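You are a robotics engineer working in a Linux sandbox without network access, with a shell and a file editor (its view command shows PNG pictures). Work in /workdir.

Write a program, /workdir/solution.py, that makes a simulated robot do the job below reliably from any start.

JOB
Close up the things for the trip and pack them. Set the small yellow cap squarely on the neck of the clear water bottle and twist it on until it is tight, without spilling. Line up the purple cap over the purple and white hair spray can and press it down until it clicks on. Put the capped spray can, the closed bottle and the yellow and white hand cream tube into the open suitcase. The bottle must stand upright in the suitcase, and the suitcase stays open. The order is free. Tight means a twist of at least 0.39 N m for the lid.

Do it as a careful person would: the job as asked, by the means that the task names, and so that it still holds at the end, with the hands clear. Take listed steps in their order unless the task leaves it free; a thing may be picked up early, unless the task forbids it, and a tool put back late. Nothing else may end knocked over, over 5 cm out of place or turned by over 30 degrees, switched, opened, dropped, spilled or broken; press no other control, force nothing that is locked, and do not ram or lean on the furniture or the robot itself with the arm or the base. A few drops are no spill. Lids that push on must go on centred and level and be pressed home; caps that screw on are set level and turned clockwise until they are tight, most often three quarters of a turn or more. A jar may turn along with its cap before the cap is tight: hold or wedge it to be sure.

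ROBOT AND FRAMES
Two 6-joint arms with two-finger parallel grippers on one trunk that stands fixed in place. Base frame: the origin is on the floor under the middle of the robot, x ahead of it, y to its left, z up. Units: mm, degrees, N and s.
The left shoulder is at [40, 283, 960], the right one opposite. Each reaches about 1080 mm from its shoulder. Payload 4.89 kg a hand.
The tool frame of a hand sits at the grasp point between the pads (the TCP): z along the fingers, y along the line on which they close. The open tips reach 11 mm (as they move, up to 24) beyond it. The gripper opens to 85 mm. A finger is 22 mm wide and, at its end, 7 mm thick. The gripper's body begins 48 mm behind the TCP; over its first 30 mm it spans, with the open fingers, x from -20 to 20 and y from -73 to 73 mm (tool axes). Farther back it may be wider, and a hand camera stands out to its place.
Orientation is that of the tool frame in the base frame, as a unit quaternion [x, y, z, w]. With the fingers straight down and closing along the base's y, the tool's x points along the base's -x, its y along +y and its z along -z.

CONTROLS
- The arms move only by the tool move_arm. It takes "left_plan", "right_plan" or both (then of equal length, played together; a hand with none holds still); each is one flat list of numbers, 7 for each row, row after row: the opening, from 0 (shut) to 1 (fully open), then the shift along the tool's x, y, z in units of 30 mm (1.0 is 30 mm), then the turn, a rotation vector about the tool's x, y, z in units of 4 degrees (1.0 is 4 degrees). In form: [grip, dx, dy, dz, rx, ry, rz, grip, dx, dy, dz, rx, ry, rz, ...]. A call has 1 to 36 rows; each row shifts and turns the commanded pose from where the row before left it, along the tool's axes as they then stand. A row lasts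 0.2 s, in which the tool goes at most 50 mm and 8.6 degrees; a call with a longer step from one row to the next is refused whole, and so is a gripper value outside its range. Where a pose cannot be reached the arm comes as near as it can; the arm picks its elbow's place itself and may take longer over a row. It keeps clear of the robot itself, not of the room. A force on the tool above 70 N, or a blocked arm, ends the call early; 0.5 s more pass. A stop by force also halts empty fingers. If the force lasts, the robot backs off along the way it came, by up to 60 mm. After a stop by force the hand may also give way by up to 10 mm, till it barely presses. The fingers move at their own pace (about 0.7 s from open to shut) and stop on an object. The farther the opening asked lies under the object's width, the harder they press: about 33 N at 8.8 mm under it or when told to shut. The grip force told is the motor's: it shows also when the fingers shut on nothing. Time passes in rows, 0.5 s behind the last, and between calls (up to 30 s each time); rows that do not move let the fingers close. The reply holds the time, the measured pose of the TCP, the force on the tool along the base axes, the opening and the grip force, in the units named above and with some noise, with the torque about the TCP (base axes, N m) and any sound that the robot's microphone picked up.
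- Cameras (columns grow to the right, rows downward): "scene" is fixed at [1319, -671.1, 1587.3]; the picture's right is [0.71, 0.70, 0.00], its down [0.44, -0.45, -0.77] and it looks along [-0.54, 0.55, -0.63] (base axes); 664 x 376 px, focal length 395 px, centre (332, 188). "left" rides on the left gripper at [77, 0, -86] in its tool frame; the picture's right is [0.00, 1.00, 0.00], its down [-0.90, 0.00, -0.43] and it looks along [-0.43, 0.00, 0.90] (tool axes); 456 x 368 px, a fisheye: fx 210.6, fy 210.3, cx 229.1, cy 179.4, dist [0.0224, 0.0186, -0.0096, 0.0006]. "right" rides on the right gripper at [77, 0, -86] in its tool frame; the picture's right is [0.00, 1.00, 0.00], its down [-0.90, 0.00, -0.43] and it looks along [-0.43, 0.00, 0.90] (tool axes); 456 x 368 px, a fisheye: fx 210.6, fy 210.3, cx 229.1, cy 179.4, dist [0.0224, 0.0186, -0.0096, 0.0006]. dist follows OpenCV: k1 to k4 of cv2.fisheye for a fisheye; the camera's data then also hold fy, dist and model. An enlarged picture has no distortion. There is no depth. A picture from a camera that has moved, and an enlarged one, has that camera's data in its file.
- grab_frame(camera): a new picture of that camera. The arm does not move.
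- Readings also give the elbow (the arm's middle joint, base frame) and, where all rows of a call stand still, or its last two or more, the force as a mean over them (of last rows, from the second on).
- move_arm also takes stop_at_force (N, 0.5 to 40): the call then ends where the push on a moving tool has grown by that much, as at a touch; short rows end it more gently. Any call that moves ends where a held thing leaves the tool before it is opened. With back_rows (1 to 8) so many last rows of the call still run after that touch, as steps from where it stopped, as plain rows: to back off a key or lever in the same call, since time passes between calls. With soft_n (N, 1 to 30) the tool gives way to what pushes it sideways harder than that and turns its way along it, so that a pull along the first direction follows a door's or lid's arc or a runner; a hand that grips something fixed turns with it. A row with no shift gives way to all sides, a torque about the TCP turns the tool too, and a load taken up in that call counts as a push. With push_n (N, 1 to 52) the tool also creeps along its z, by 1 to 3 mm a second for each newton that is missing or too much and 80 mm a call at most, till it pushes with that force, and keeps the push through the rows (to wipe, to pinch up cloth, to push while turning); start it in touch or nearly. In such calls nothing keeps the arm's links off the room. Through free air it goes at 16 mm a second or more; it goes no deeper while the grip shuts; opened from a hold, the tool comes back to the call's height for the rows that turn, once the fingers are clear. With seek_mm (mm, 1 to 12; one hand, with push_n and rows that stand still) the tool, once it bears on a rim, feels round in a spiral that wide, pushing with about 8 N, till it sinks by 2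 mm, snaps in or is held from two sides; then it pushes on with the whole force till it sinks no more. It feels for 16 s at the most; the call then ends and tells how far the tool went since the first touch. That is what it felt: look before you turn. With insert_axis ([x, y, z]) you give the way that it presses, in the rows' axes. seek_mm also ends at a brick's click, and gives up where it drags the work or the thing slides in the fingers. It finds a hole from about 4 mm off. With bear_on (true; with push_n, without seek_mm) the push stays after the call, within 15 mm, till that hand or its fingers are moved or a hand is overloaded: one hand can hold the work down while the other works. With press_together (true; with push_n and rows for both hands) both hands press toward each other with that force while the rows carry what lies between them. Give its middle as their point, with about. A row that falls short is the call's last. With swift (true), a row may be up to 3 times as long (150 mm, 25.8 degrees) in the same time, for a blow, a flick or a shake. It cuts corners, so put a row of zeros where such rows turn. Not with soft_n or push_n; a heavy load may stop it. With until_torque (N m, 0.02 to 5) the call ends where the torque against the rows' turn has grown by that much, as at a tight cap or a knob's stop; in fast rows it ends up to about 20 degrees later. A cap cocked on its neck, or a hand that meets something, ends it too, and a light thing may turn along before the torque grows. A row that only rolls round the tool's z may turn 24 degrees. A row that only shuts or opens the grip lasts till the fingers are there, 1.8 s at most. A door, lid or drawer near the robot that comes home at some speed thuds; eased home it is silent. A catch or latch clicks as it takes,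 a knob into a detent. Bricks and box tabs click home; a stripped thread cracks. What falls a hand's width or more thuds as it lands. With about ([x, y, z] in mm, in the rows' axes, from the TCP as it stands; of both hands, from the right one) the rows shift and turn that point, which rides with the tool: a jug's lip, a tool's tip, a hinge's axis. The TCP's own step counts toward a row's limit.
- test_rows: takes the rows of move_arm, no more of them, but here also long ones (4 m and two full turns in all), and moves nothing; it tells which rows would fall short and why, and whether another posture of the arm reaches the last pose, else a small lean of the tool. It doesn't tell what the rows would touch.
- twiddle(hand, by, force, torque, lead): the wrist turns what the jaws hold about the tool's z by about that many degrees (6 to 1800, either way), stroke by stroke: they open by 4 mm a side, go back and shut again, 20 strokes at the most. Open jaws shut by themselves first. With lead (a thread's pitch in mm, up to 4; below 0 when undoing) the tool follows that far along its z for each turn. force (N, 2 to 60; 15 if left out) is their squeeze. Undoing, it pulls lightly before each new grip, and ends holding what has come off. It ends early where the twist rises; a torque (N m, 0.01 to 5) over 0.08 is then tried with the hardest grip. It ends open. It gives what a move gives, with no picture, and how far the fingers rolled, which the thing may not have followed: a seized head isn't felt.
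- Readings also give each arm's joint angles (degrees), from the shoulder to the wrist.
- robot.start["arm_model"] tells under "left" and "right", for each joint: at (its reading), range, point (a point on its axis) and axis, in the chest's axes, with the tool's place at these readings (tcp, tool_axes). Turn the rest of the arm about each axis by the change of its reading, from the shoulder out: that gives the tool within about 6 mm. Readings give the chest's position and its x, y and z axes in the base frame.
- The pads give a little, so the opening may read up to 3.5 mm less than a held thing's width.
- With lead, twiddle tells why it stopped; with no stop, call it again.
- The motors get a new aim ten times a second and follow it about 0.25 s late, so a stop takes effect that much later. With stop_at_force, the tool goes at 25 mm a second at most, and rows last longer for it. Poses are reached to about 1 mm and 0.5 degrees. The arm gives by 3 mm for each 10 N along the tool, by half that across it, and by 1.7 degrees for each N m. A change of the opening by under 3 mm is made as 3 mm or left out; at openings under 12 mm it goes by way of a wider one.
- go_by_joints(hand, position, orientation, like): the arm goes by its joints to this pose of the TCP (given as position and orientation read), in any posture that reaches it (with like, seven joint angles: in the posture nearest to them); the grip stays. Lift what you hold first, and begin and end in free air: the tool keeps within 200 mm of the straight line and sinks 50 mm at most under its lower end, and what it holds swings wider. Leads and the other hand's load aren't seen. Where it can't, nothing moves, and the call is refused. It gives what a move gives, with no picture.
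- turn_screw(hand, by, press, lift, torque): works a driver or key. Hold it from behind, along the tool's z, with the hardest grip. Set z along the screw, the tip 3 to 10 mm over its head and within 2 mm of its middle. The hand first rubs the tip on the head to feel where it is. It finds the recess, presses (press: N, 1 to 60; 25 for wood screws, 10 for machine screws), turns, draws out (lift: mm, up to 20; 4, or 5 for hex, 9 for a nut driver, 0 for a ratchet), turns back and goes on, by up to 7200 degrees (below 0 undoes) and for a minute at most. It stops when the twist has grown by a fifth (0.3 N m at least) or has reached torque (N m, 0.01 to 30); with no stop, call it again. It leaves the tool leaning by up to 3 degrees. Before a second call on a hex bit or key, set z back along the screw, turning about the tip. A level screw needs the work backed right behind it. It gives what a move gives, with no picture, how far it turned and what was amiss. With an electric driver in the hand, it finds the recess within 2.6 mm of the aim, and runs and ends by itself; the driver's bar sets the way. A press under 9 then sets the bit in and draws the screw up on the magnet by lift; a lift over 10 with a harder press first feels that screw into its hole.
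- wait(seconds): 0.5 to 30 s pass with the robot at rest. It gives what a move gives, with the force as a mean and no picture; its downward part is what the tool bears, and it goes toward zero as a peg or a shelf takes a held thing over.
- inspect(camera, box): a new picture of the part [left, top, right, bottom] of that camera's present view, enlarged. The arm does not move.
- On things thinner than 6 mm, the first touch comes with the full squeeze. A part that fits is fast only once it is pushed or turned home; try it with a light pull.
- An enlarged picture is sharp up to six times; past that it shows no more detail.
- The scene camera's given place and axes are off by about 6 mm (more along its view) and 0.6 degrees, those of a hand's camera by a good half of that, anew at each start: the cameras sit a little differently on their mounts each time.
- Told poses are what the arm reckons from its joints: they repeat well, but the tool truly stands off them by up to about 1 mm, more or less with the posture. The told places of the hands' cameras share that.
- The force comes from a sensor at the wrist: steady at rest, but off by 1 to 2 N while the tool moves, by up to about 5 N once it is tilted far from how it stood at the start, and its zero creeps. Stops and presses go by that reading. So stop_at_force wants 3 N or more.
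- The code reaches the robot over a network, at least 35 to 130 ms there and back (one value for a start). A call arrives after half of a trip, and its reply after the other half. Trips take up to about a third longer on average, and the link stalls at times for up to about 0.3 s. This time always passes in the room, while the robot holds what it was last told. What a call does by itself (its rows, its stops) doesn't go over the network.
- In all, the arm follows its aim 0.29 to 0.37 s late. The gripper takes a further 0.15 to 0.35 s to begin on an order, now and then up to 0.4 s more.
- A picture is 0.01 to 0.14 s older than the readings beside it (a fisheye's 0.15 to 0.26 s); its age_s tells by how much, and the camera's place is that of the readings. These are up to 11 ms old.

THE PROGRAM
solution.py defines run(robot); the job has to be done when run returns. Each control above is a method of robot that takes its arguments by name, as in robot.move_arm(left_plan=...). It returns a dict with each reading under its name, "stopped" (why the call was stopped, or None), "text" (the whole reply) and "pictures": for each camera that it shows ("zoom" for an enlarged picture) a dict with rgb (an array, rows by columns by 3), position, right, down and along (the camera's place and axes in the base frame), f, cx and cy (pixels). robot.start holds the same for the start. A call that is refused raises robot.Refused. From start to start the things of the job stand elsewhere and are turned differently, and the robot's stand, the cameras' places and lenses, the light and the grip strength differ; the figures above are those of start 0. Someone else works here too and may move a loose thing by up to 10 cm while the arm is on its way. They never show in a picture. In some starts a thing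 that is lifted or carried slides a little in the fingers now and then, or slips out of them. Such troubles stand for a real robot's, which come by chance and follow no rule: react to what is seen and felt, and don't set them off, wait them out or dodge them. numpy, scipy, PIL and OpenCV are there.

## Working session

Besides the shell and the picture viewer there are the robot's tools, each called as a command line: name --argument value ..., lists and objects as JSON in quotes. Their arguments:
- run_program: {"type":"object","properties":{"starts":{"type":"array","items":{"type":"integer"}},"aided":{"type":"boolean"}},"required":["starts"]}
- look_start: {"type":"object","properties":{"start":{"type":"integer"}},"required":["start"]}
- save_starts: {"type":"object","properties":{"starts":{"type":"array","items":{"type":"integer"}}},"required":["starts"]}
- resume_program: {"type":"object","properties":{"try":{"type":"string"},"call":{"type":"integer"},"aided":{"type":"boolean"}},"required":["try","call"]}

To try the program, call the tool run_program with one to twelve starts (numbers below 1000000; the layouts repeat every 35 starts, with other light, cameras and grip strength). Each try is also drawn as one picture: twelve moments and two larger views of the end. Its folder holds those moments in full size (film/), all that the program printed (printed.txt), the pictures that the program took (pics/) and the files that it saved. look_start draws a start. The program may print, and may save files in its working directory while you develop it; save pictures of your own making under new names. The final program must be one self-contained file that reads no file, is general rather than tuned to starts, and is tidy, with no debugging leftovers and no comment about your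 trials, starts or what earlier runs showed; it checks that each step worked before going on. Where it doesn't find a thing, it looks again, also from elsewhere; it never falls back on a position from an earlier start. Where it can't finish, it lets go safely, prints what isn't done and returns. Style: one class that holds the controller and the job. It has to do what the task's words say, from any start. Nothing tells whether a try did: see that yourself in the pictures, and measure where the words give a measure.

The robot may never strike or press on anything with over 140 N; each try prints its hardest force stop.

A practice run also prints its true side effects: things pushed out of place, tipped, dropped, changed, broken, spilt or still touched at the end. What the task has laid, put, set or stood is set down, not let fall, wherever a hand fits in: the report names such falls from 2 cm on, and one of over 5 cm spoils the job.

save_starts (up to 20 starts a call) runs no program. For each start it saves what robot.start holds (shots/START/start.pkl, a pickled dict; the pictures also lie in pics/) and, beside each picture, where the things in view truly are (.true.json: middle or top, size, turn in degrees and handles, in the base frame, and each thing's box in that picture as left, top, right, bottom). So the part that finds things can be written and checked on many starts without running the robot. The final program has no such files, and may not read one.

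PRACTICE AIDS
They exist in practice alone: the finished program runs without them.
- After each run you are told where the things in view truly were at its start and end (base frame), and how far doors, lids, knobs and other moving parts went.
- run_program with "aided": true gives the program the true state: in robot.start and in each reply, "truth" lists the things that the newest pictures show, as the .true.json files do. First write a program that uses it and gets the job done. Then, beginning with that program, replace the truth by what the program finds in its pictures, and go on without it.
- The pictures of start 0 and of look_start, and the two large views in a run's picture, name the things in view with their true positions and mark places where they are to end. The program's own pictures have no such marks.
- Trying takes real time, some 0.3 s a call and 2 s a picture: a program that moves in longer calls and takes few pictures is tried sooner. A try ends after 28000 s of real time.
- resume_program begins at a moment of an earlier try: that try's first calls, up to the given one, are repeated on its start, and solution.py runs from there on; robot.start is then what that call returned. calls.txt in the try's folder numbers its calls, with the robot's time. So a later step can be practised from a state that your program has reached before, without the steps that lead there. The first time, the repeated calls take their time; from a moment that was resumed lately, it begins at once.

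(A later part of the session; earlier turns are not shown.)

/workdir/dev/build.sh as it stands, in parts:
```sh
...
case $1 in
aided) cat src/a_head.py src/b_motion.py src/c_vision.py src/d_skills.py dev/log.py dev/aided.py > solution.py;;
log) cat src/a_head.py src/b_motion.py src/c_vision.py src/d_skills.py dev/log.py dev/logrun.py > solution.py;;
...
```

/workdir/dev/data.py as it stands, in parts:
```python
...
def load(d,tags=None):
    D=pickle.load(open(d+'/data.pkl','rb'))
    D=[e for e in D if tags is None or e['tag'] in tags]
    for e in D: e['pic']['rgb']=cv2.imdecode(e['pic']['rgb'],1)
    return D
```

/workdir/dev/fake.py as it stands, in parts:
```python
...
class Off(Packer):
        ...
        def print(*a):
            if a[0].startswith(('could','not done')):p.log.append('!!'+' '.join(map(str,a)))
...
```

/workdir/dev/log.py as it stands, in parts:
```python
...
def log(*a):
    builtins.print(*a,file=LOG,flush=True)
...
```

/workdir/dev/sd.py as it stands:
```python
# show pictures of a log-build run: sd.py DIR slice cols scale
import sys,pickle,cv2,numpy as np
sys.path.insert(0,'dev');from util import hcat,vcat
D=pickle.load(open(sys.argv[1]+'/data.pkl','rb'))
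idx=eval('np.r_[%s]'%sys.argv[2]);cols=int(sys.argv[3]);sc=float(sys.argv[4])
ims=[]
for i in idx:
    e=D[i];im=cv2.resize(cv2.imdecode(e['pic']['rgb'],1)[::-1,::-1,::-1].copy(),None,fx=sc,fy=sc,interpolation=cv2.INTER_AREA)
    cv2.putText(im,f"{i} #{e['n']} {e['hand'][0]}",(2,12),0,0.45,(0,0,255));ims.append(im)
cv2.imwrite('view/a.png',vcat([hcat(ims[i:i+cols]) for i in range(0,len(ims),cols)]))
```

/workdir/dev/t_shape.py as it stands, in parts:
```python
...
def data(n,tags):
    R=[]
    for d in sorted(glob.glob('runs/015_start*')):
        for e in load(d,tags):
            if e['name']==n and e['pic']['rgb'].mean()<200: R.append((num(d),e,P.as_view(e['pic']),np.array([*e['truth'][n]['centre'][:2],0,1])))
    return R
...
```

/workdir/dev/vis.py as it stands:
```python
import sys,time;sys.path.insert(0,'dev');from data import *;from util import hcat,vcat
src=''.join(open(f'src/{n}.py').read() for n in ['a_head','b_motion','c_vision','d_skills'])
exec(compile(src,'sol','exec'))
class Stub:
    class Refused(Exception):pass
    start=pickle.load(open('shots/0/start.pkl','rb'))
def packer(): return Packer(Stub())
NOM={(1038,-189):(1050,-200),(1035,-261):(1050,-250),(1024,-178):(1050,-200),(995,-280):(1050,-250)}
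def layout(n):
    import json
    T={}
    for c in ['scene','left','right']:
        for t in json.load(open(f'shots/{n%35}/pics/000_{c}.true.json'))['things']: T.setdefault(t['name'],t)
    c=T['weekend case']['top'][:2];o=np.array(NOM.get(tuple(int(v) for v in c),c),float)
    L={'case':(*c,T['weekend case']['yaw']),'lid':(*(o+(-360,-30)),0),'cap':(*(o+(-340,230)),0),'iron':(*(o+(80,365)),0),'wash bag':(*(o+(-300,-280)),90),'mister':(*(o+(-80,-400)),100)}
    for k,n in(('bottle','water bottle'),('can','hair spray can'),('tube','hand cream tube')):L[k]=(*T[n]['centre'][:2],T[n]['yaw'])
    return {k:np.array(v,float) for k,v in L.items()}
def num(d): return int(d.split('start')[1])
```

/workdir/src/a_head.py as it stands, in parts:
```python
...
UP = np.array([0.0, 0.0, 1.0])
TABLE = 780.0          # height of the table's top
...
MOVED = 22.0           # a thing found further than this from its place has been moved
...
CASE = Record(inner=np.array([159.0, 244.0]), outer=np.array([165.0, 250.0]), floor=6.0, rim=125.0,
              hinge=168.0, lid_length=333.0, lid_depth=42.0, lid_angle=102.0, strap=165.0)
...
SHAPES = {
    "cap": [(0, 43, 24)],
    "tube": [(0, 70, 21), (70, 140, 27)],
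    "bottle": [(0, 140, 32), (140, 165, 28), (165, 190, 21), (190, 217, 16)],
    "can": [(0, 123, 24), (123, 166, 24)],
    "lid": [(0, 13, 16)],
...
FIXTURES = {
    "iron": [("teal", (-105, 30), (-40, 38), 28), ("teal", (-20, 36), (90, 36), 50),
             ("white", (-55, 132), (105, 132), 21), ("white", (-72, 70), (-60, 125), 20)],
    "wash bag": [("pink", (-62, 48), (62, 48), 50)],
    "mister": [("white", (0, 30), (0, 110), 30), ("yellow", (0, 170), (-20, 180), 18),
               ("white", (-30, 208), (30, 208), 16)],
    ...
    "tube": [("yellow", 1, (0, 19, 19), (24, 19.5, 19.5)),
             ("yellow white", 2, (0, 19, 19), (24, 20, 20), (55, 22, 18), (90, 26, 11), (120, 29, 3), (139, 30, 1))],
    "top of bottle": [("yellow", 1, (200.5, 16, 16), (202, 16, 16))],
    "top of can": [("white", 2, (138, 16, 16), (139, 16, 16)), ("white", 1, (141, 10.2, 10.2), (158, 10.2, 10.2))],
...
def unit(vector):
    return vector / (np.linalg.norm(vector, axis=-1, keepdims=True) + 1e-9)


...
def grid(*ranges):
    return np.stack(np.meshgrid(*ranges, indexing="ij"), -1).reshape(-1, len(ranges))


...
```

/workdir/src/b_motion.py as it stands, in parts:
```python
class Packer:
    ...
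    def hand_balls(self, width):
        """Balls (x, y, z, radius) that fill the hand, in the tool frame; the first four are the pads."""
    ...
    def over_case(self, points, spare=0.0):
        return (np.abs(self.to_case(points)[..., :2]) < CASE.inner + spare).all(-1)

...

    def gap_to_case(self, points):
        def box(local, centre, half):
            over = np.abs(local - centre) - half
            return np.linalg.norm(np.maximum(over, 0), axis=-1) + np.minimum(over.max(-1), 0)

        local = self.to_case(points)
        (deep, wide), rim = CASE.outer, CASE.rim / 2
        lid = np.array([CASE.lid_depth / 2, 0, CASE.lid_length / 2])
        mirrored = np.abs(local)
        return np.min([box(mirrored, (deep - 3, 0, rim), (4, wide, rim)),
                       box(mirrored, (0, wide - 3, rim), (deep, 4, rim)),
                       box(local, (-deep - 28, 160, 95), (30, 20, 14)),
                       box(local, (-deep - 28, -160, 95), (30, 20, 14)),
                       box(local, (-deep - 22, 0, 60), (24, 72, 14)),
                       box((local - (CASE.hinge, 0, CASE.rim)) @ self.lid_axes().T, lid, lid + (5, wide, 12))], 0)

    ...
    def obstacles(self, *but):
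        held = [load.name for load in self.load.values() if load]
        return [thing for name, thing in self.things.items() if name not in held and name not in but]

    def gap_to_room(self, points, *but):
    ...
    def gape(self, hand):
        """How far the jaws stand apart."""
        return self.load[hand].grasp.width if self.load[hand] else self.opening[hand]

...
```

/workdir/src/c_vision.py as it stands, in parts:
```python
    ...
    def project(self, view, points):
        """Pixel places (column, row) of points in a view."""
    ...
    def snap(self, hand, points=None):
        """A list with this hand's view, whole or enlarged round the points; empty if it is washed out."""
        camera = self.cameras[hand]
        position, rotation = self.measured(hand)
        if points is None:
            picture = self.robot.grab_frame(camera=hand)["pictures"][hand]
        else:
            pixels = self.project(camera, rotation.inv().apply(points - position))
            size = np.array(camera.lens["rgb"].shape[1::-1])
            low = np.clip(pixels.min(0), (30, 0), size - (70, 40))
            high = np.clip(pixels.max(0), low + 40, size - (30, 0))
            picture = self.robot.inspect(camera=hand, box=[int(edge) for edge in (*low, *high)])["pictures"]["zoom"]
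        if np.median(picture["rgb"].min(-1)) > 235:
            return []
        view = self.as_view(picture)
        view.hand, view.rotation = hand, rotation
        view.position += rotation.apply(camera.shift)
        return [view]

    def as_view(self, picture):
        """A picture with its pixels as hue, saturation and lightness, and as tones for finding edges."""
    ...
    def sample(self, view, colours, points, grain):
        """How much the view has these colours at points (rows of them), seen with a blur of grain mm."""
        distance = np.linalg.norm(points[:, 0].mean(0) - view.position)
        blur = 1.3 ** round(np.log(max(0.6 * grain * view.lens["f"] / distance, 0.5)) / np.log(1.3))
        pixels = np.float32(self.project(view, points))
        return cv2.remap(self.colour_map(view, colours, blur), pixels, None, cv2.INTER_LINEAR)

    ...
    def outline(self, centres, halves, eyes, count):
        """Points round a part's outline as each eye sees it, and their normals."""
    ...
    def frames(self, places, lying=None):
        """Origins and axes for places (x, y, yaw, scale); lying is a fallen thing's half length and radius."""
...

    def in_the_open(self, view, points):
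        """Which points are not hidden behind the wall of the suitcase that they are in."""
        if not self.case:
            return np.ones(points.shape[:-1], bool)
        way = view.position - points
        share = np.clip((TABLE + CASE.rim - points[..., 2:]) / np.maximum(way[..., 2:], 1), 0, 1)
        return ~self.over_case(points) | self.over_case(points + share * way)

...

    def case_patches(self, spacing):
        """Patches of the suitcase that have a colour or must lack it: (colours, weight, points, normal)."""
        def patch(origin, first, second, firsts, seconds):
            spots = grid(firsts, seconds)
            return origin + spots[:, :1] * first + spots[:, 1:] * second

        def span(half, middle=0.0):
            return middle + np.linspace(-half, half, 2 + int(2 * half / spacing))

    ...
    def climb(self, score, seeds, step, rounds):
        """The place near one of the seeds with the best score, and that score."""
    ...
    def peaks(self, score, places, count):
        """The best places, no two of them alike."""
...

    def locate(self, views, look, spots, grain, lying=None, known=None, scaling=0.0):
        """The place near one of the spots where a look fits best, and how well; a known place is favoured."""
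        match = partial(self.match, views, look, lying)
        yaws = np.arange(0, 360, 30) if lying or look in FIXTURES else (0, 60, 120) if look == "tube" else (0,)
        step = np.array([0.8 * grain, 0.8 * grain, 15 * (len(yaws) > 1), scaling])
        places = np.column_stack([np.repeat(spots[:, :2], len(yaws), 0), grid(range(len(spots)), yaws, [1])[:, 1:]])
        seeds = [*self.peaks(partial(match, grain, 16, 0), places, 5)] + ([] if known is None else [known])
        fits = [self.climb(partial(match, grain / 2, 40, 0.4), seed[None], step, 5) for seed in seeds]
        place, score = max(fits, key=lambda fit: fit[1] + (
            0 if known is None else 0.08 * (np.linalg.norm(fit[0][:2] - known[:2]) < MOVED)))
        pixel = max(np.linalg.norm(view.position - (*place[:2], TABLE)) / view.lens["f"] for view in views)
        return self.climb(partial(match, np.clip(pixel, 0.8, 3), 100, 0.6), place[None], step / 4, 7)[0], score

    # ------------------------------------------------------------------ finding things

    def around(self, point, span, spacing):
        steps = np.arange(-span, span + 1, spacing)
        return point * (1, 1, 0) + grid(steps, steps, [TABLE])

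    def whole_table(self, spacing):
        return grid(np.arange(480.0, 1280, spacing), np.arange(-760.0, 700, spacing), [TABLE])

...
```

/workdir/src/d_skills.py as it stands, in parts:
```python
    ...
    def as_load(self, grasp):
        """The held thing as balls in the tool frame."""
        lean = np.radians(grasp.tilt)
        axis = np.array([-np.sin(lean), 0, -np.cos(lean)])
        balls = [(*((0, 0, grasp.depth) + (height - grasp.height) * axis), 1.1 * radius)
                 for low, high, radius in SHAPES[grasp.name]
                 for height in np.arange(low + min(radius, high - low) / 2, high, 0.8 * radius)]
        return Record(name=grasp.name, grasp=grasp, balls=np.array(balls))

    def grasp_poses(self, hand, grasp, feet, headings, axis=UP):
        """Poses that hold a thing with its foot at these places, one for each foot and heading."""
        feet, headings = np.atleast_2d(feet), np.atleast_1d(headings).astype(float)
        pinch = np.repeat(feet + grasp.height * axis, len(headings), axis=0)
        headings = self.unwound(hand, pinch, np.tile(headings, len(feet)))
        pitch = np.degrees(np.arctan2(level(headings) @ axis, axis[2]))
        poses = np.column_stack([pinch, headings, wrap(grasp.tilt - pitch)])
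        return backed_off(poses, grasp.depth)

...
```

View /workdir/view/a.png

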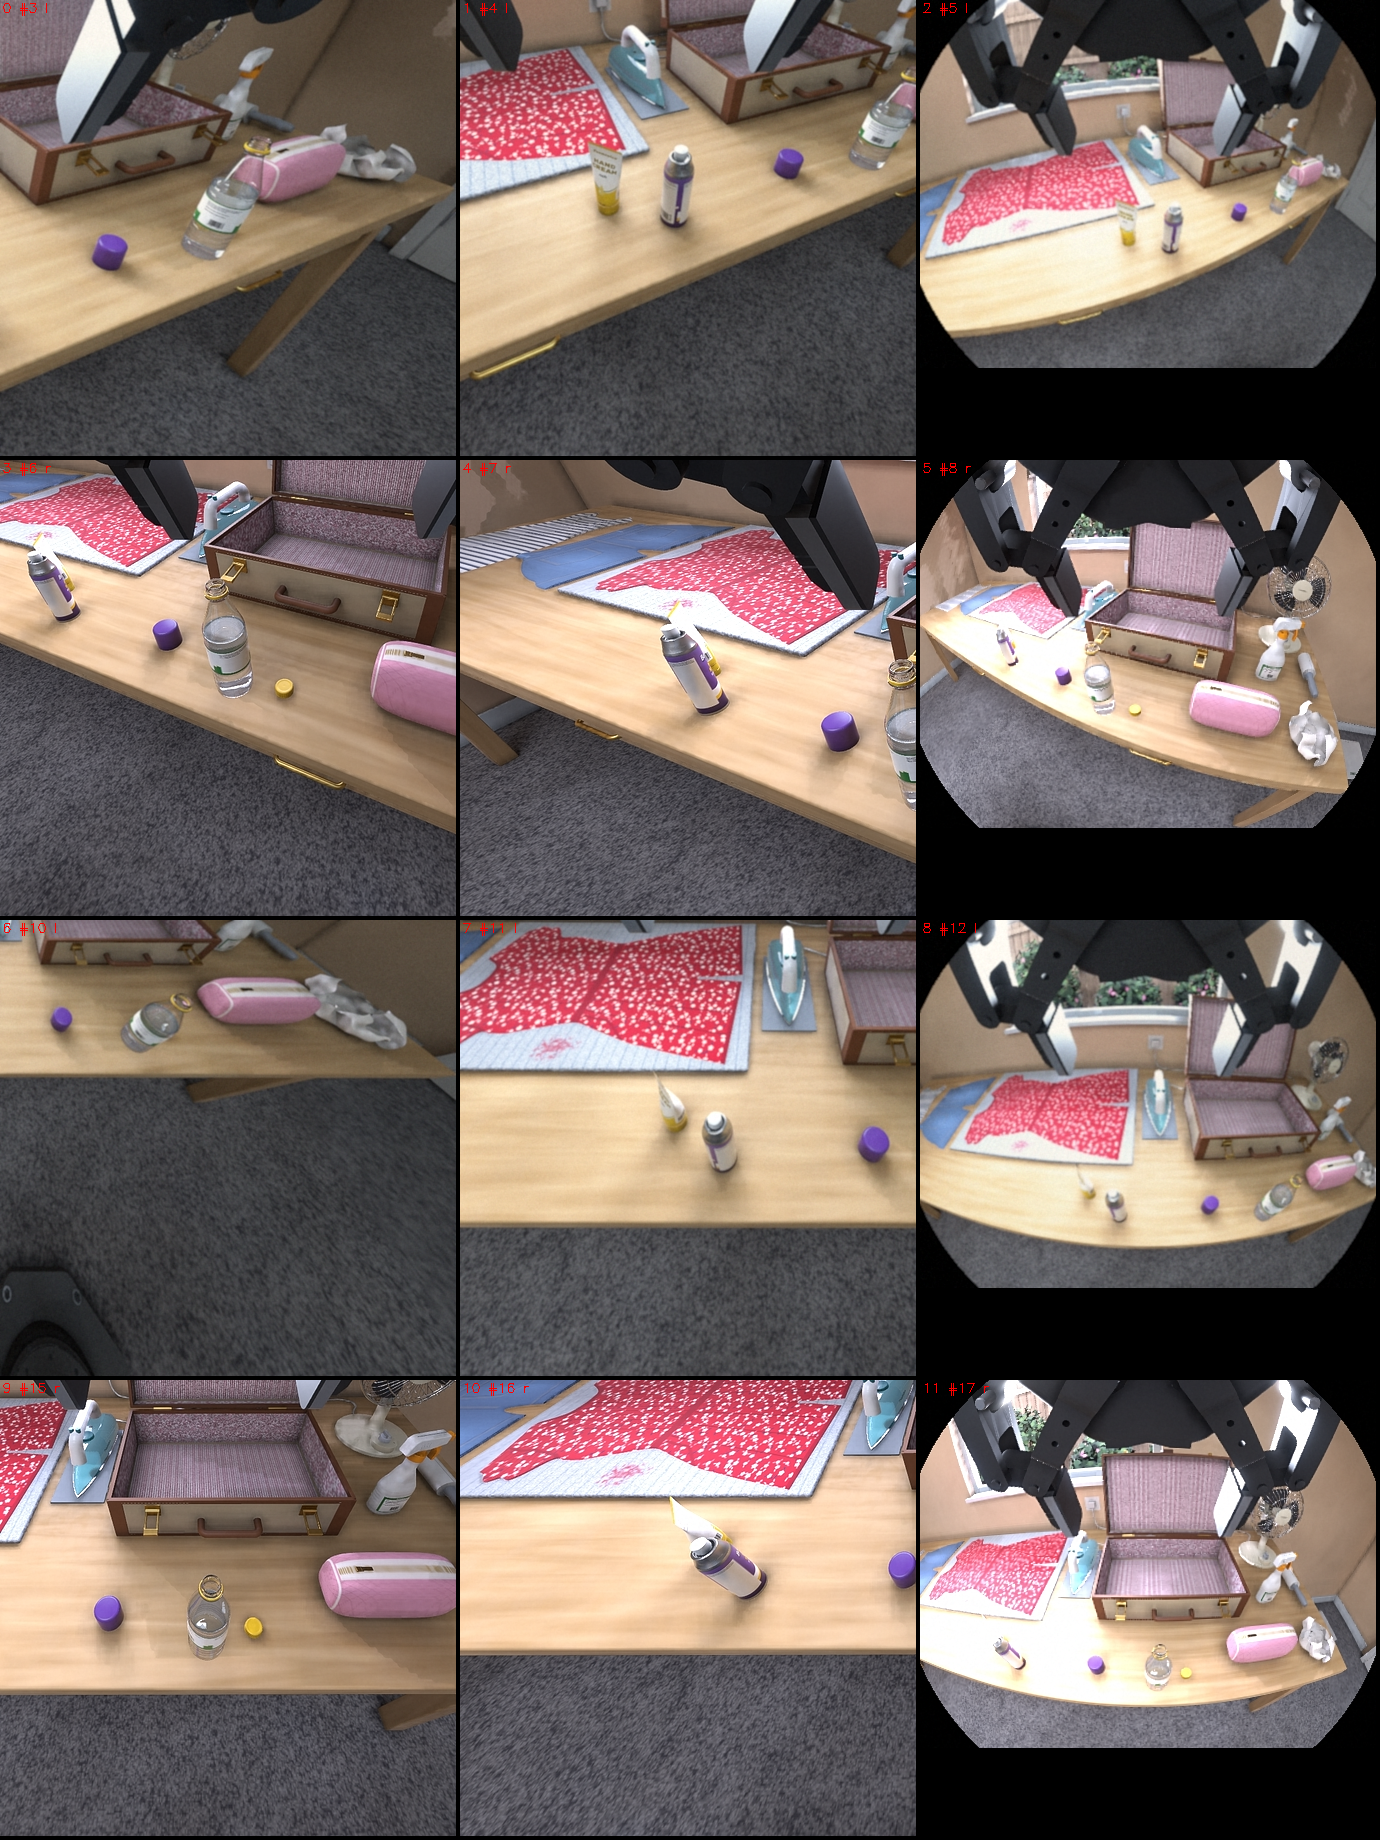

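```bash
cd /workdir && grep -n "next: pack the can" runs/019_start3/log.txt; awk '/next: pack the can/{f=1} f{print; n++} n>34{exit}' runs/019_start3/log.txt | cut -c1-200; grep -n "TRUTH weekend" runs/019_start3/log.txt | head; python3 - <<'E'
import pickle
for s in (0,3):
    D=pickle.load(open(f'runs/019_start{s}/data.pkl','rb'))
    print([(i,e['n'],e['hand'][0]) for i,e in enumerate(D) if 'model' not in e['pic'] and e['pic']['f']>0 and e['tool'][0][0]>800])
E
```

```text
315:next: pack the can
next: pack the can
  plan right 143 50 [834.  75. 929.  24.  50.] [1002. -253.  935.    0.   50.]
    #198 347.6 r n=1  p=[490.5, -399.9, 1199.4] F=[0.4, 0.3, -0.4] Tz=-0.05 w=78.4 g=0.0 q7=-46.5 
    #199 351.1 r n=14  p=[778.8, 49.7, 1075.8] F=[-1.3, 2.2, -1.1] Tz=-0.38 w=78.4 g=0.0 q7=0.4 
    #200 inspect {'camera': 'right', 'box': [185, 0, 266, 145]}
  find can v1 s=0.38 at [845.  84. 863.] yaw 0 moved 7.0 err=[3.  2.1] tilt=0
    #201 352.9 r n=4  p=[778.6, 50.0, 981.2] F=[-1.2, 2.5, -0.9] Tz=-0.38 w=78.4 g=0.0 q7=0.4 
    #202 inspect {'camera': 'right', 'box': [183, 35, 274, 247]}
  find can v1 s=0.41 at [845.  83. 863.] yaw 0 moved 0.7 err=[3.  1.4] tilt=0
    #203 355.4 r n=8  p=[838.4, 80.5, 929.0] F=[0.0, 2.2, -0.5] Tz=-0.32 w=78.4 g=0.1 q7=0.0 
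    #204 357.6 r n=1  p=[838.4, 80.1, 928.9] F=[-0.2, 2.2, -0.4] Tz=-0.32 w=47.2 g=32.0 q7=-0.1 
    #205 359.7 r n=7  p=[837.8, 80.5, 959.9] F=[-0.2, 1.7, -3.2] Tz=-0.29 w=47.2 g=31.5 q7=0.5 
      TRUTH can [841.0, 82.0, 888.0] yaw 51.0 tilt 1
      TRUTH hair spray button [842.0, 82.0, 961.0] yaw None tilt None
      TRUTH cap [841.0, 82.0, 955.0] yaw 99.0 tilt 1
    #206 367.5 r n=33  p=[1007.4, -248.5, 975.1] F=[19.4, 11.8, 16.1] Tz=-0.57 w=47.2 g=32.1 q7=2.1 
      TRUTH bottle [1012.0, -405.0, 892.0] yaw -136.0 tilt 0
      TRUTH can [998.0, -248.0, 953.0] yaw 37.0 tilt 48
      TRUTH tube [998.0, -90.0, 857.0] yaw -129.0 tilt 5
      TRUTH cap [1048.0, -249.0, 998.0] yaw 79.0 tilt 48
      TRUTH hair spray button [1053.0, -249.0, 1002.0] yaw None tilt None
      TRUTH lid [1012.0, -405.0, 996.0] yaw -97.0 tilt 0
      TRUTH left hasp [890.0, -92.0, 873.0] yaw None tilt None
      TRUTH case lid [1335.0, -250.0, 1062.0] yaw None tilt None
    #207 368.8 r n=3 {'stop_at_force': 15} p=[1001.6, -253.9, 962.5] F=[17.5, 9.1, 11.9] Tz=-0.43 w=47.2 g=32.1 q7=1.1 
      TRUTH bottle [1002.0, -410.0, 892.0] yaw -135.0 tilt 0
      TRUTH can [990.0, -254.0, 944.0] yaw 41.0 tilt 56
      TRUTH tube [985.0, -100.0, 856.0] yaw -128.0 tilt 0
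      TRUTH cap [1046.0, -254.0, 981.0] yaw 81.0 tilt 56
      TRUTH hair spray button [1051.0, -253.0, 985.0] yaw None tilt None
      TRUTH lid [1002.0, -410.0, 996.0] yaw -95.0 tilt 0
      TRUTH left hasp [872.0, -100.0, 873.0] yaw None tilt None
      TRUTH right hasp [881.0, -420.0, 873.0] yaw None tilt None
      TRUTH case lid [1321.0, -248.0, 1062.0] yaw None tilt None
    #208 370.7 r n=23 {'stop_at_force': 4.0} p=[1001.3, -255.6, 951.9] F=[0.6, 2.1, -2.4] Tz=-0.28 w=47.2 g=31.3 q7=0.7 ['touch']
[(28, 71, 'r'), (48, 131, 'r'), (66, 171, 'r'), (79, 191, 'l'), (98, 222, 'l'), (105, 232, 'l'), (112, 242, 'l'), (119, 252, 'l'), (126, 262, 'l'), (133, 272, 'l'), (146, 292, 'l'), (153, 302, 'l'), (160, 312, 'l'), (167, 322, 'l'), (174, 332, 'l'), (181, 342, 'l'), (188, 352, 'l'), (195, 362, 'l'), (202, 372, 'l'), (209, 382, 'l'), (216, 392, 'l'), (223, 402, 'l'), (230, 412, 'l'), (243, 432, 'l'), (250, 442, 'l')]
[(29, 79, 'r'), (53, 130, 'r'), (66, 150, 'l'), (67, 152, 'l'), (77, 177, 'l'), (78, 184, 'l'), (87, 211, 'r'), (100, 231, 'l'), (113, 256, 'l'), (126, 281, 'l'), (139, 301, 'l'), (152, 321, 'l'), (165, 341, 'l'), (178, 361, 'l'), (191, 381, 'l'), (204, 401, 'l'), (217, 421, 'l'), (230, 441, 'l'), (243, 461, 'l'), (256, 481, 'l'), (269, 501, 'l'), (282, 521, 'l'), (295, 541, 'l'), (296, 543, 'l')]
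```

```bash
cd /workdir && python3 dev/sd.py runs/019_start0 28,48,66,67,68,69,70,71,72 3 0.9
```

```text
(no output)
```

View /workdir/view/a.png

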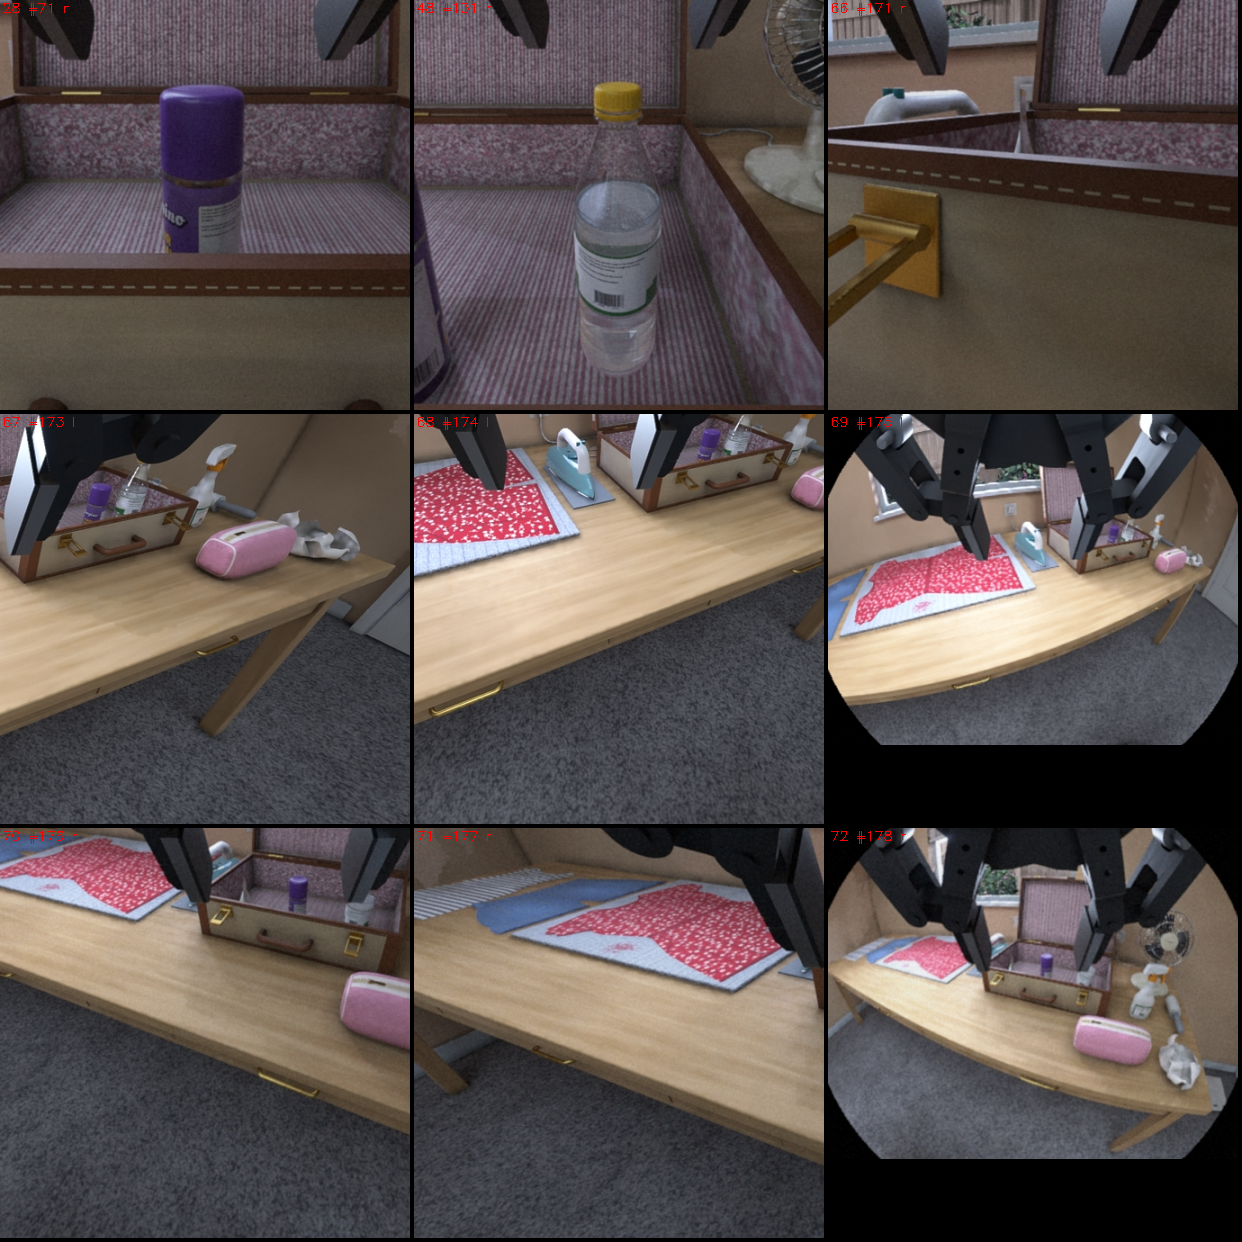

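```bash
cd /workdir && cat dev/data.py; python3 - <<'E'
import pickle
D=pickle.load(open('runs/015_start14/data.pkl','rb'));print(D[0].keys());print([(e['tag'],e['name'],e['hand'][0]) for e in D])
print({k:v for k,v in D[0].items() if k not in('pic','truth')})
D=pickle.load(open('runs/016_start4/data.pkl','rb'));print(len(D))
E
```

```text
import pickle,cv2,numpy as np,glob
from scipy.spatial.transform import Rotation
def load(d,tags=None):
    D=pickle.load(open(d+'/data.pkl','rb'))
    D=[e for e in D if tags is None or e['tag'] in tags]
    for e in D: e['pic']['rgb']=cv2.imdecode(e['pic']['rgb'],1)
    return D
dict_keys(['tag', 'round', 'name', 'hand', 'pic', 'truth', 'fresh', 'tool', 'width', 'closed', 'load', 'n'])
[('survey', None, 'l'), ('survey', None, 'l'), ('survey', None, 'l'), ('survey', None, 'r'), ('survey', None, 'r'), ('survey', None, 'r'), ('survey', None, 'l'), ('survey', None, 'l'), ('survey', None, 'l'), ('survey', None, 'r'), ('survey', None, 'r'), ('survey', None, 'r'), ('sight', 'tube', 'l'), ('sight', 'tube', 'l'), ('hold', 'tube', 'l'), ('hold', 'tube', 'l'), ('sight', 'tube', 'l'), ('review', None, 'l'), ('review', None, 'l'), ('review', None, 'l'), ('review', None, 'r'), ('review', None, 'r'), ('review', None, 'r'), ('pin1', 'cap', 'l'), ('pin2', 'cap', 'l'), ('sight', 'cap', 'l'), ('hold', 'cap', 'l'), ('hold', 'cap', 'l'), ('top', 'can', 'l'), ('hold', 'cap', 'l'), ('review', None, 'l'), ('review', None, 'l'), ('review', None, 'l'), ('review', None, 'r'), ('review', None, 'r'), ('review', None, 'r'), ('sight', 'can', 'r'), ('sight', 'can', 'r'), ('hold', 'can', 'r'), ('hold', 'can', 'r'), ('sight', 'can', 'r'), ('review', None, 'l'), ('review', None, 'l'), ('review', None, 'l'), ('review', None, 'r'), ('review', None, 'r'), ('review', None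, 'r'), ('sight', 'bottle', 'l'), ('sight', 'bottle', 'l'), ('hold', 'bottle', 'l'), ('hold', 'bottle', 'l'), ('sight', 'bottle', 'l'), ('review', None, 'l'), ('review', None, 'l'), ('review', None, 'l'), ('review', None, 'r'), ('review', None, 'r'), ('review', None, 'r'), ('pin1', 'lid', 'r'), ('pin2', 'lid', 'r'), ('sight', 'lid', 'r'), ('hold', 'lid', 'r'), ('sight', 'bottle', 'l'), ('sight', 'bottle', 'l'), ('hold', 'lid', 'r'), ('top', 'bottle', 'r'), ('hold', 'lid', 'r'), ('review', None, 'l'), ('review', None, 'l'), ('review', None, 'l'), ('review', None, 'r'), ('review', None, 'r'), ('review', None, 'r'), ('sight', 'bottle', 'r'), ('sight', 'bottle', 'r'), ('hold', 'bottle', 'r'), ('hold', 'bottle', 'r'), ('sight', 'bottle', 'r'), ('review', None, 'l'), ('review', None, 'l'), ('review', None, 'l'), ('review', None, 'r'), ('review', None, 'r'), ('review', None, 'r'), ('final', None, 'l'), ('final', None, 'l'), ('final', None, 'r'), ('final', None, 'r')]
{'tag': 'survey', 'round': 0, 'name': None, 'hand': 'left', 'fresh': {'can', 'weekend case', 'tube', 'bottle'}, 'tool': ([490.3, 400.3, 1200.5], [0.186, 0.952, -0.046, 0.238]), 'width': 85.2, 'closed': set(), 'load': None, 'n': 2}
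12
```

```bash
cd /workdir && cp -r src src_v1 && python3 - <<'E'
p='src/c_vision.py';s=open(p).read()
s=s.replace('''        view.hand, view.rotation = hand, rotation
        view.position += rotation.apply(camera.shift)
''','''        view.hand, view.rotation = hand, rotation
        view.position += rotation.apply(camera.shift)
        view.fingers = self.hand_balls(self.gape(hand))[:12]
        view.fingers[:, :3] = position + rotation.apply(view.fingers[:, :3])
''')
old=s[s.index('    def in_the_open(self'):s.index('    def case_patches(self')]
new='''    def blot_out(self, views, name):
        """Note for each view which pixels show neither the fingers nor a known thing other than this."""
        known = [self.balls(thing.name, thing.foot, thing.axis) for thing in self.obstacles(name)]
        known += [np.linspace((*start, radius), (*end, radius), 6) for start, end, radius in self.rods]
        for view in views:
            balls = np.concatenate([view.fingers, *known])
            way = balls[:, :3] - view.position
            sizes = 0.9 * balls[:, 3] * view.lens["f"] / np.linalg.norm(way, axis=1)
            ahead = unit(way) @ view.axes[2] > 0.3
            view.clear = np.ones_like(view.hue)
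            for pixel, size in zip(self.project(view, balls[ahead, :3]), sizes[ahead]):
                cv2.circle(view.clear, (round(pixel[0]), round(pixel[1])), round(size), 0, -1)

    def in_the_open(self, view, points):
        """Which points lie in the clear part of the view, and not behind the suitcase's wall."""
        clear = cv2.remap(view.clear, np.float32(self.project(view, points)), None, cv2.INTER_NEAREST)
        if not self.case:
            return clear
        way = view.position - points
        share = np.clip((TABLE + CASE.rim - points[..., 2:]) / np.maximum(way[..., 2:], 1), 0, 1)
        return clear * (~self.over_case(points, -4) | self.over_case(points + share * way))

    def match(self, views, look, lying, grain, count, edges, places):
        """For each place, how much more each part's colours show inside its outline than just outside.

        The parts are joined by a geometric mean, so that all of them must show.  edges is the
        weight given to any sharp change across the outline, whatever the colours.
        """
        origins, axes = self.frames(places, lying)
        parts = self.parts(look)
        contrast, sharpness, seen = np.zeros((3, len(parts), len(places)))
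        for view, (index, (colours, _, centres, halves)) in product(views, enumerate(parts)):
            middle = centres.mean(0)
            pixels = self.project(view, origins[:, 0] + middle @ axes)
            shown = np.flatnonzero(((pixels > 0) & (pixels < view.hue.shape[::-1])).all(1))
            if not len(shown):
                continue
            origin, frame = origins[shown], axes[shown]
            eyes = ((view.position - origin) @ frame.transpose(0, 2, 1))[:, 0]
            points, normals = self.outline(centres, halves, eyes, count)
            points = middle + (points - middle) * places[shown, 3:, None]
            spots = origin + np.concatenate([points + side * grain * normals for side in (-0.6, 0.6)], 1) @ frame
            weights = self.in_the_open(view, spots[:, count:]) / count
            seen[index, shown] += weights.sum(1)
            inside, outside = np.split(self.sample(view, colours, spots, grain), 2, 1)
            contrast[index, shown] += (weights * (inside - outside)).sum(1)
            if edges:
                inside, outside = np.split(self.sample(view, "", spots, grain), 2, 1)
                step = np.linalg.norm(inside - outside, axis=-1)
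                sharpness[index, shown] += (weights * step / (step + 0.2)).sum(1)
        seen = np.maximum(seen, 0.7 * len(views) ** 0.75)
        shares = unit(np.array([part[1] for part in parts]) ** 0.5) ** 2
        colour = np.exp(shares @ np.log(np.maximum(contrast / seen, 0) + 0.02)) - 0.02
        return (1 - edges) * colour + edges * shares @ (sharpness / seen)

'''
s=s.replace(old,new)
old=s[s.index('    def locate(self'):s.index('    # ------------------------------------------------------------------ finding things')]
new='''    def locate(self, views, look, spots, grain, lying=None, known=None, scaling=0.0):
        """The place near one of the spots where a look fits best, and how well; a known place is favoured."""
        self.blot_out(views, look.split()[-1])
        match = partial(self.match, views, look, lying)
        yaws = np.arange(0, 360, 30) if lying or look in FIXTURES else (0, 60, 120) if look == "tube" else (0,)
        step = np.array([0.8 * grain, 0.8 * grain, 15 * (len(yaws) > 1), scaling])
        places = np.column_stack([np.repeat(spots[:, :2], len(yaws), 0), grid(range(len(spots)), yaws, [1])[:, 1:]])
        seeds = [*self.peaks(partial(match, grain, 16, 0), places, 5)] + ([] if known is None else [known])
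        fits = [self.climb(partial(match, grain / 2, 40, 0), seed[None], step, 5) for seed in seeds]
        place, score = max(fits, key=lambda fit: fit[1] * (
            1 if known is None or np.linalg.norm(fit[0][:2] - known[:2]) > MOVED else 1.3))
        pixel = max(np.linalg.norm(view.position - (*place[:2], TABLE)) / view.lens["f"] for view in views)
        place = self.climb(partial(match, grain / 2, 40, 0.4), place[None], step / 2, 4)[0]
        return self.climb(partial(match, np.clip(pixel, 0.8, 3), 100, 0.6), place[None], step / 4, 7)[0], score

'''
s=s.replace(old,new)
open(p,'w').write(s)

p='src/d_skills.py';s=open(p).read()
old=s[s.index('        balls = [(*((0, 0, grasp.depth)'):s.index('    def grasp_poses')]
s=s.replace(old,'''        foot = (0, 0, grasp.depth) - grasp.height * axis
        return Record(name=grasp.name, grasp=grasp, balls=self.balls(grasp.name, foot, axis))

''')
open(p,'w').write(s)
p='src/b_motion.py';s=open(p).read()
s=s.replace('''    def gap_to_case(self''','''    def balls(self, name, foot, axis):
        """Balls (x, y, z, radius) that fill a thing."""
        return np.array([(*(foot + height * axis), 1.1 * radius) for low, high, radius in SHAPES[name]
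                         for height in np.arange(low + min(radius, high - low) / 2, high, 0.8 * radius)])

    def gap_to_case(self''')
open(p,'w').write(s)
E
cat >> dev/vis.py <<'E'
def view_of(P,e):
    if np.median(e['pic']['rgb'].min(-1))>235: return None
    v=P.as_view(e['pic']);v.hand=e['hand'];v.rotation=Rotation.from_quat(e['tool'][1])
    if 'position' in e: v.position=e['position'].copy()
    v.fingers=P.hand_balls(e.get('width',85))[:12];v.fingers[:,:3]=e['tool'][0]+v.rotation.apply(v.fingers[:,:3]);return v
def views_of(P,D): return [v for v in (view_of(P,e) for e in D) if v]
def survey_set(d):
    D=pickle.load(open(d+'/data.pkl','rb'))[:12]
    D=[e for e in D if e['n']<20]
    for e in D: e['pic']['rgb']=cv2.imdecode(e['pic']['rgb'],1)
    return D
def thing(n,L): return Record(name=n,foot=np.array([*L[n][:2],780.]),axis=UP,yaw=L[n][2])
def all_runs():
    return sorted(d for d in glob.glob('runs/0*_start*') if int(d[5:8])>=15 and os.path.exists(d+'/data.pkl'))
import os
E
cat > dev/t_id.py <<'E'
# raw discrimination in the first survey: true score / best false score with nothing else known
from vis import *
def test(n,look,sets,known=False,lying=False):
    R=[]
    for d,D in sets:
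        P=packer();L=layout(num(d));P.case=Record(centre=np.array([*L['case'][:2],780.]),yaw=L['case'][2])
        if known:P.things={k:thing(k,L) for k in SHAPES if k!=n or lying}
        V=views_of(P,D);G=P.whole_table(20 if lying else 14);G=G[P.gap_to_room(G+12*UP,n)>12]
        if lying:
            P.things['x']=P.things.pop(n);ly=(SHAPES[n][-1][1]/2,SHAPES[n][0][2]);p,f=P.locate(V,look,G,12,ly);R.append((0,f,0,*p[:2]));continue
        G=G[np.linalg.norm(G[:,:2]-L[n][:2],axis=1)>60]
        p,f=P.locate(V,look,G,9);q,t=P.locate(V,look,P.around(np.array([*L[n][:2],0]),14,14),9)
        who=min(L,key=lambda k:np.linalg.norm(L[k][:2]-p[:2]))
        R.append((t,f,np.linalg.norm(q[:2]-L[n][:2]),who[:2] if np.linalg.norm(L[who][:2]-p[:2])<70 else '--'))
    print(n,'\n  true ',*[f'{r[0]*100:2.0f}' for r in R],'\n  false',*[f'{r[1]*100:2.0f}' for r in R],'\n  what ',*[r[3] if not lying else '' for r in R],'\n  err  ',*[f'{r[2]:2.0f}' for r in R],flush=True)
if __name__=='__main__':
    sets=[(d,survey_set(d)) for d in all_runs()];print('       ',*[f'{num(d):2d}' for d,_ in sets])
    for n in sys.argv[1].split(','): test(n,n,sets,'known' in sys.argv,'lying' in sys.argv)
E
(OMP_NUM_THREADS=1 python3 dev/t_id.py tube,cap > /tmp/a.txt 2>&1 &  OMP_NUM_THREADS=1 python3 dev/t_id.py can,bottle,lid > /tmp/b.txt 2>&1; wait); cat /tmp/a.txt /tmp/b.txt
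```

```text
        14 15 16 17 18 19 20 21 22 23 24 25 39  4  0  1  2  3
tube 
  true  38 37 44 42 33 43 40 24 40 34 29 36 39 38 34 14 44 39 
  false 17 19 20 14 21 14 18 14 13 17 13 17 10 11 11 12 19 13 
  what  li li li li li li li li li li li li li li li li li li 
  err    5  7  1  6  4  4  7  2  3  4  6  5 10  4  5  7  3  5
cap 
  true  50 49 44 62 46 25 49 49 54 38 55 45 36 37 32 39 31 36 
  false 13  5  8 16  7  5  5 10  9 12  9  7  6  6 11  9  9  6 
  what  ca -- -- ca ca -- -- -- ca ca -- -- -- -- ca ca ca -- 
  err    3  8  5 11  3  2  6  6  2  3  6  5  7  3  3  4  5  8
        14 15 16 17 18 19 20 21 22 23 24 25 39  4  0  1  2  3
can 
  true  16 12 18 17 10  8 12 10 17 18 14 14 12 12 17 15 16  7 
  false  6  8  9 10  8  7  7  8  6  7  7  7  6  6  6  6  7  6 
  what  ca ca ca ca ca ca ca ca bo ca ca ca tu ca ca ca ca ca 
  err    4  9  6  7  4  6  7  5  2  4  6  7  9  6  4  4  2  7
bottle 
  true  14 25 20 37 18 21 15 22 19 23 27 18 20 15 23 15 23 23 
  false  8  8 11  8 10 10  6  9 11  9 11 11  6  5 10  8 15 11 
  what  mi mi mi mi bo mi mi mi mi mi mi mi tu tu mi mi mi mi 
  err    4  9  5  8  2  3  7  5  6  3  4  2  5  3  3 20  4  8
lid 
  true  50 43 53 50 51 29 42 34 29 25 52 50 25 25 39 23 38 36 
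  false 33 31 37 34 33 36 32 24 28 32 29 36 24 24 39 17 32 36 
  what  tu tu tu tu tu tu tu tu tu tu tu tu tu tu tu tu tu tu 
  err    3  6  5 15  2  2  4  6  4  6  4  5  5  5  3  3  2  7
```

```bash
cd /workdir && python3 - <<'E'
p='src/c_vision.py';s=open(p).read()
s=s.replace('''        The parts are joined by a geometric mean, so that all of them must show.  edges is the
        weight given to any sharp change across the outline, whatever the colours.
''','''        The score fades if the colours of any part are wanting.  edges is the weight given to any
        sharp change across the outline, whatever the colours.
''')
s=s.replace("contrast, sharpness, seen = np.zeros((3,","present, contrast, sharpness, seen = np.zeros((4,")
s=s.replace('''            contrast[index, shown] +=''','''            present[index, shown] += (weights * inside).sum(1)
            contrast[index, shown] +=''')
s=s.replace('''        shares = unit(np.array([part[1] for part in parts]) ** 0.5) ** 2
        colour = np.exp(shares @ np.log(np.maximum(contrast / seen, 0) + 0.02)) - 0.02
        return (1 - edges) * colour + edges * shares @ (sharpness / seen)
''','''        score = np.average(((1 - edges) * contrast + edges * sharpness) / seen, 0, [part[1] for part in parts])
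        self.dbg = present / seen, contrast / seen
        return score if edges else score * np.minimum(present / seen / PRESENT, 1).min(0)
''')
open(p,'w').write(s)
p='src/a_head.py';s=open(p).read()
s=s.replace('''TIGHT = ''','''PRESENT = 0.25         # share of a part that must have its colours for it to count in full
TIGHT = ''')
s=s.replace('''(120, 29, 3), (139, 30, 1))],
''','''(120, 29, 3), (139, 30, 1)),
             ("white", 1, (65, 23, 16), (90, 26, 11), (120, 29, 3))],
''')
open(p,'w').write(s)
E
cat > dev/t_parts.py <<'E'
from vis import *
sets=[(d,survey_set(d)) for d in all_runs()]
for n in sys.argv[1].split(','):
    R=[]
    for d,D in sets:
        P=packer();L=layout(num(d));P.case=Record(centre=np.array([*L['case'][:2],780.]),yaw=L['case'][2])
        P.things={k:thing(k,L) for k in SHAPES}
        V=views_of(P,D);q,t=P.locate(V,n,P.around(np.array([*L[n][:2],0]),14,14),9)
        P.match(V,n,None,4.5,40,0,q[None]);R.append(np.array(P.dbg)[:,:,0])
    R=np.array(R);print(n)
    for i in range(R.shape[2]): print('  pres',i,*[f'{v*100:2.0f}' for v in R[:,0,i]]);print('  cont',i,*[f'{v*100:2.0f}' for v in R[:,1,i]])
E
(OMP_NUM_THREADS=1 python3 dev/t_id.py tube,can > /tmp/a.txt 2>&1 &  OMP_NUM_THREADS=1 python3 dev/t_id.py bottle > /tmp/b.txt 2>&1;OMP_NUM_THREADS=1 python3 dev/t_parts.py tube,can,bottle >> /tmp/b.txt 2>&1; wait); cat /tmp/a.txt /tmp/b.txt
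```

```text
        14 15 16 17 18 19 20 21 22 23 24 25 39  4  0  1  2  3
tube 
  true  35 36 46 42 32 43 38 25 42 34 27 35 40 37 33 15 44 36 
  false  7  5 10  2 18  7 10  8  3  6  5 10  5  6 15  6 15 10 
  what  tu -- tu -- li li tu li -- li -- li li li tu li tu tu 
  err    5  7  1  6  4  4  7  3  3  4  6  5 10  4  5  7  3  5
can 
  true  13  3  8  8  4  2  3  5 11 13  8  7  5  6 14  8 16  2 
  false  4  3  7  3  5  1  1  2  3  2  3  4  2  4  4  2  2  4 
  what  ca ca ca -- ca tu ca ca ca ca ca ca ca wa ca ca ca ca 
  err    4 20  5  8  4  5  6  5  3  4  6  6  9  7  4  4  3  7
        14 15 16 17 18 19 20 21 22 23 24 25 39  4  0  1  2  3
bottle 
  true   9 26 16 38 11 19 14 19 14 19 29 11 16  8 17  9 23 18 
  false  4  2  6  8  4  4  4  2  6  4  6  6  5  4  5  2 10  5 
  what  mi mi ca -- bo mi bo mi mi mi mi mi -- -- mi mi mi mi 
  err    5  9  4  8  2  3  4  4  2  3  4  2  5  3  3  4  5  8
tube
  pres 0 74 57 68 47 57 54 59 52 63 50 75 50 57 52 60 41 65 56
  cont 0 44 36 46 37 35 36 40 19 32 33 35 34 30 30 39 16 41 42
  pres 1 67 74 70 69 73 65 71 59 72 65 79 67 65 74 68 73 65 77
  cont 1 34 38 49 45 32 48 41 27 46 38 26 37 45 42 32 19 46 37
  pres 2 82 85 81 85 87 72 87 68 84 84 90 84 72 86 80 82 71 93
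  cont 2 25 31 49 43 26 44 35 26 44 37 20 32 43 36 28 21 41 27
can
  pres 0 76 50 79 51 75 71 71 67 65 69 70 80 69 86 76 76 61 87
  cont 0 14  7 52 32 13 16 36 24 28 25 18 31 20 13 33 30 44 11
  pres 1 19 10  8  8  5  3  3  8 13 15 12  5  9 10 16  8 12  5
  cont 1 17  7  6  8  5  3  3  6 12 14 10  5  7  8 15  6 11  5
  pres 2 30 11 21 20 22 10 12 20 24 28 29 14 17 16 20 17 18 10
  cont 2 16  4 12 12 13  6  8  6 11 15 14 10 10  9  9 11  8  6
  pres 3 71 50 84 87 90 78 80 65 68 80 74 86 53 71 89 72 85 83
  cont 3 14  4 31 38 12 17 32  9 29 25 20 29 19 32 23 23 31 10
bottle
  pres 0 86 69 83 85 77 63 85 66 78 78 79 90 59 73 85 81 68 81
  cont 0 37 40 36 46 33 30 35 33 43 34 36 31 29 28 33 41 28 28
  pres 1  9 23 15 31 12 20 16 19 10 19 29 13 17  9 16  4 23 22
  cont 1 -1 12  6 26  5 12 -1 11 -4 14 18  7 10  5 11 -8 18 17
```

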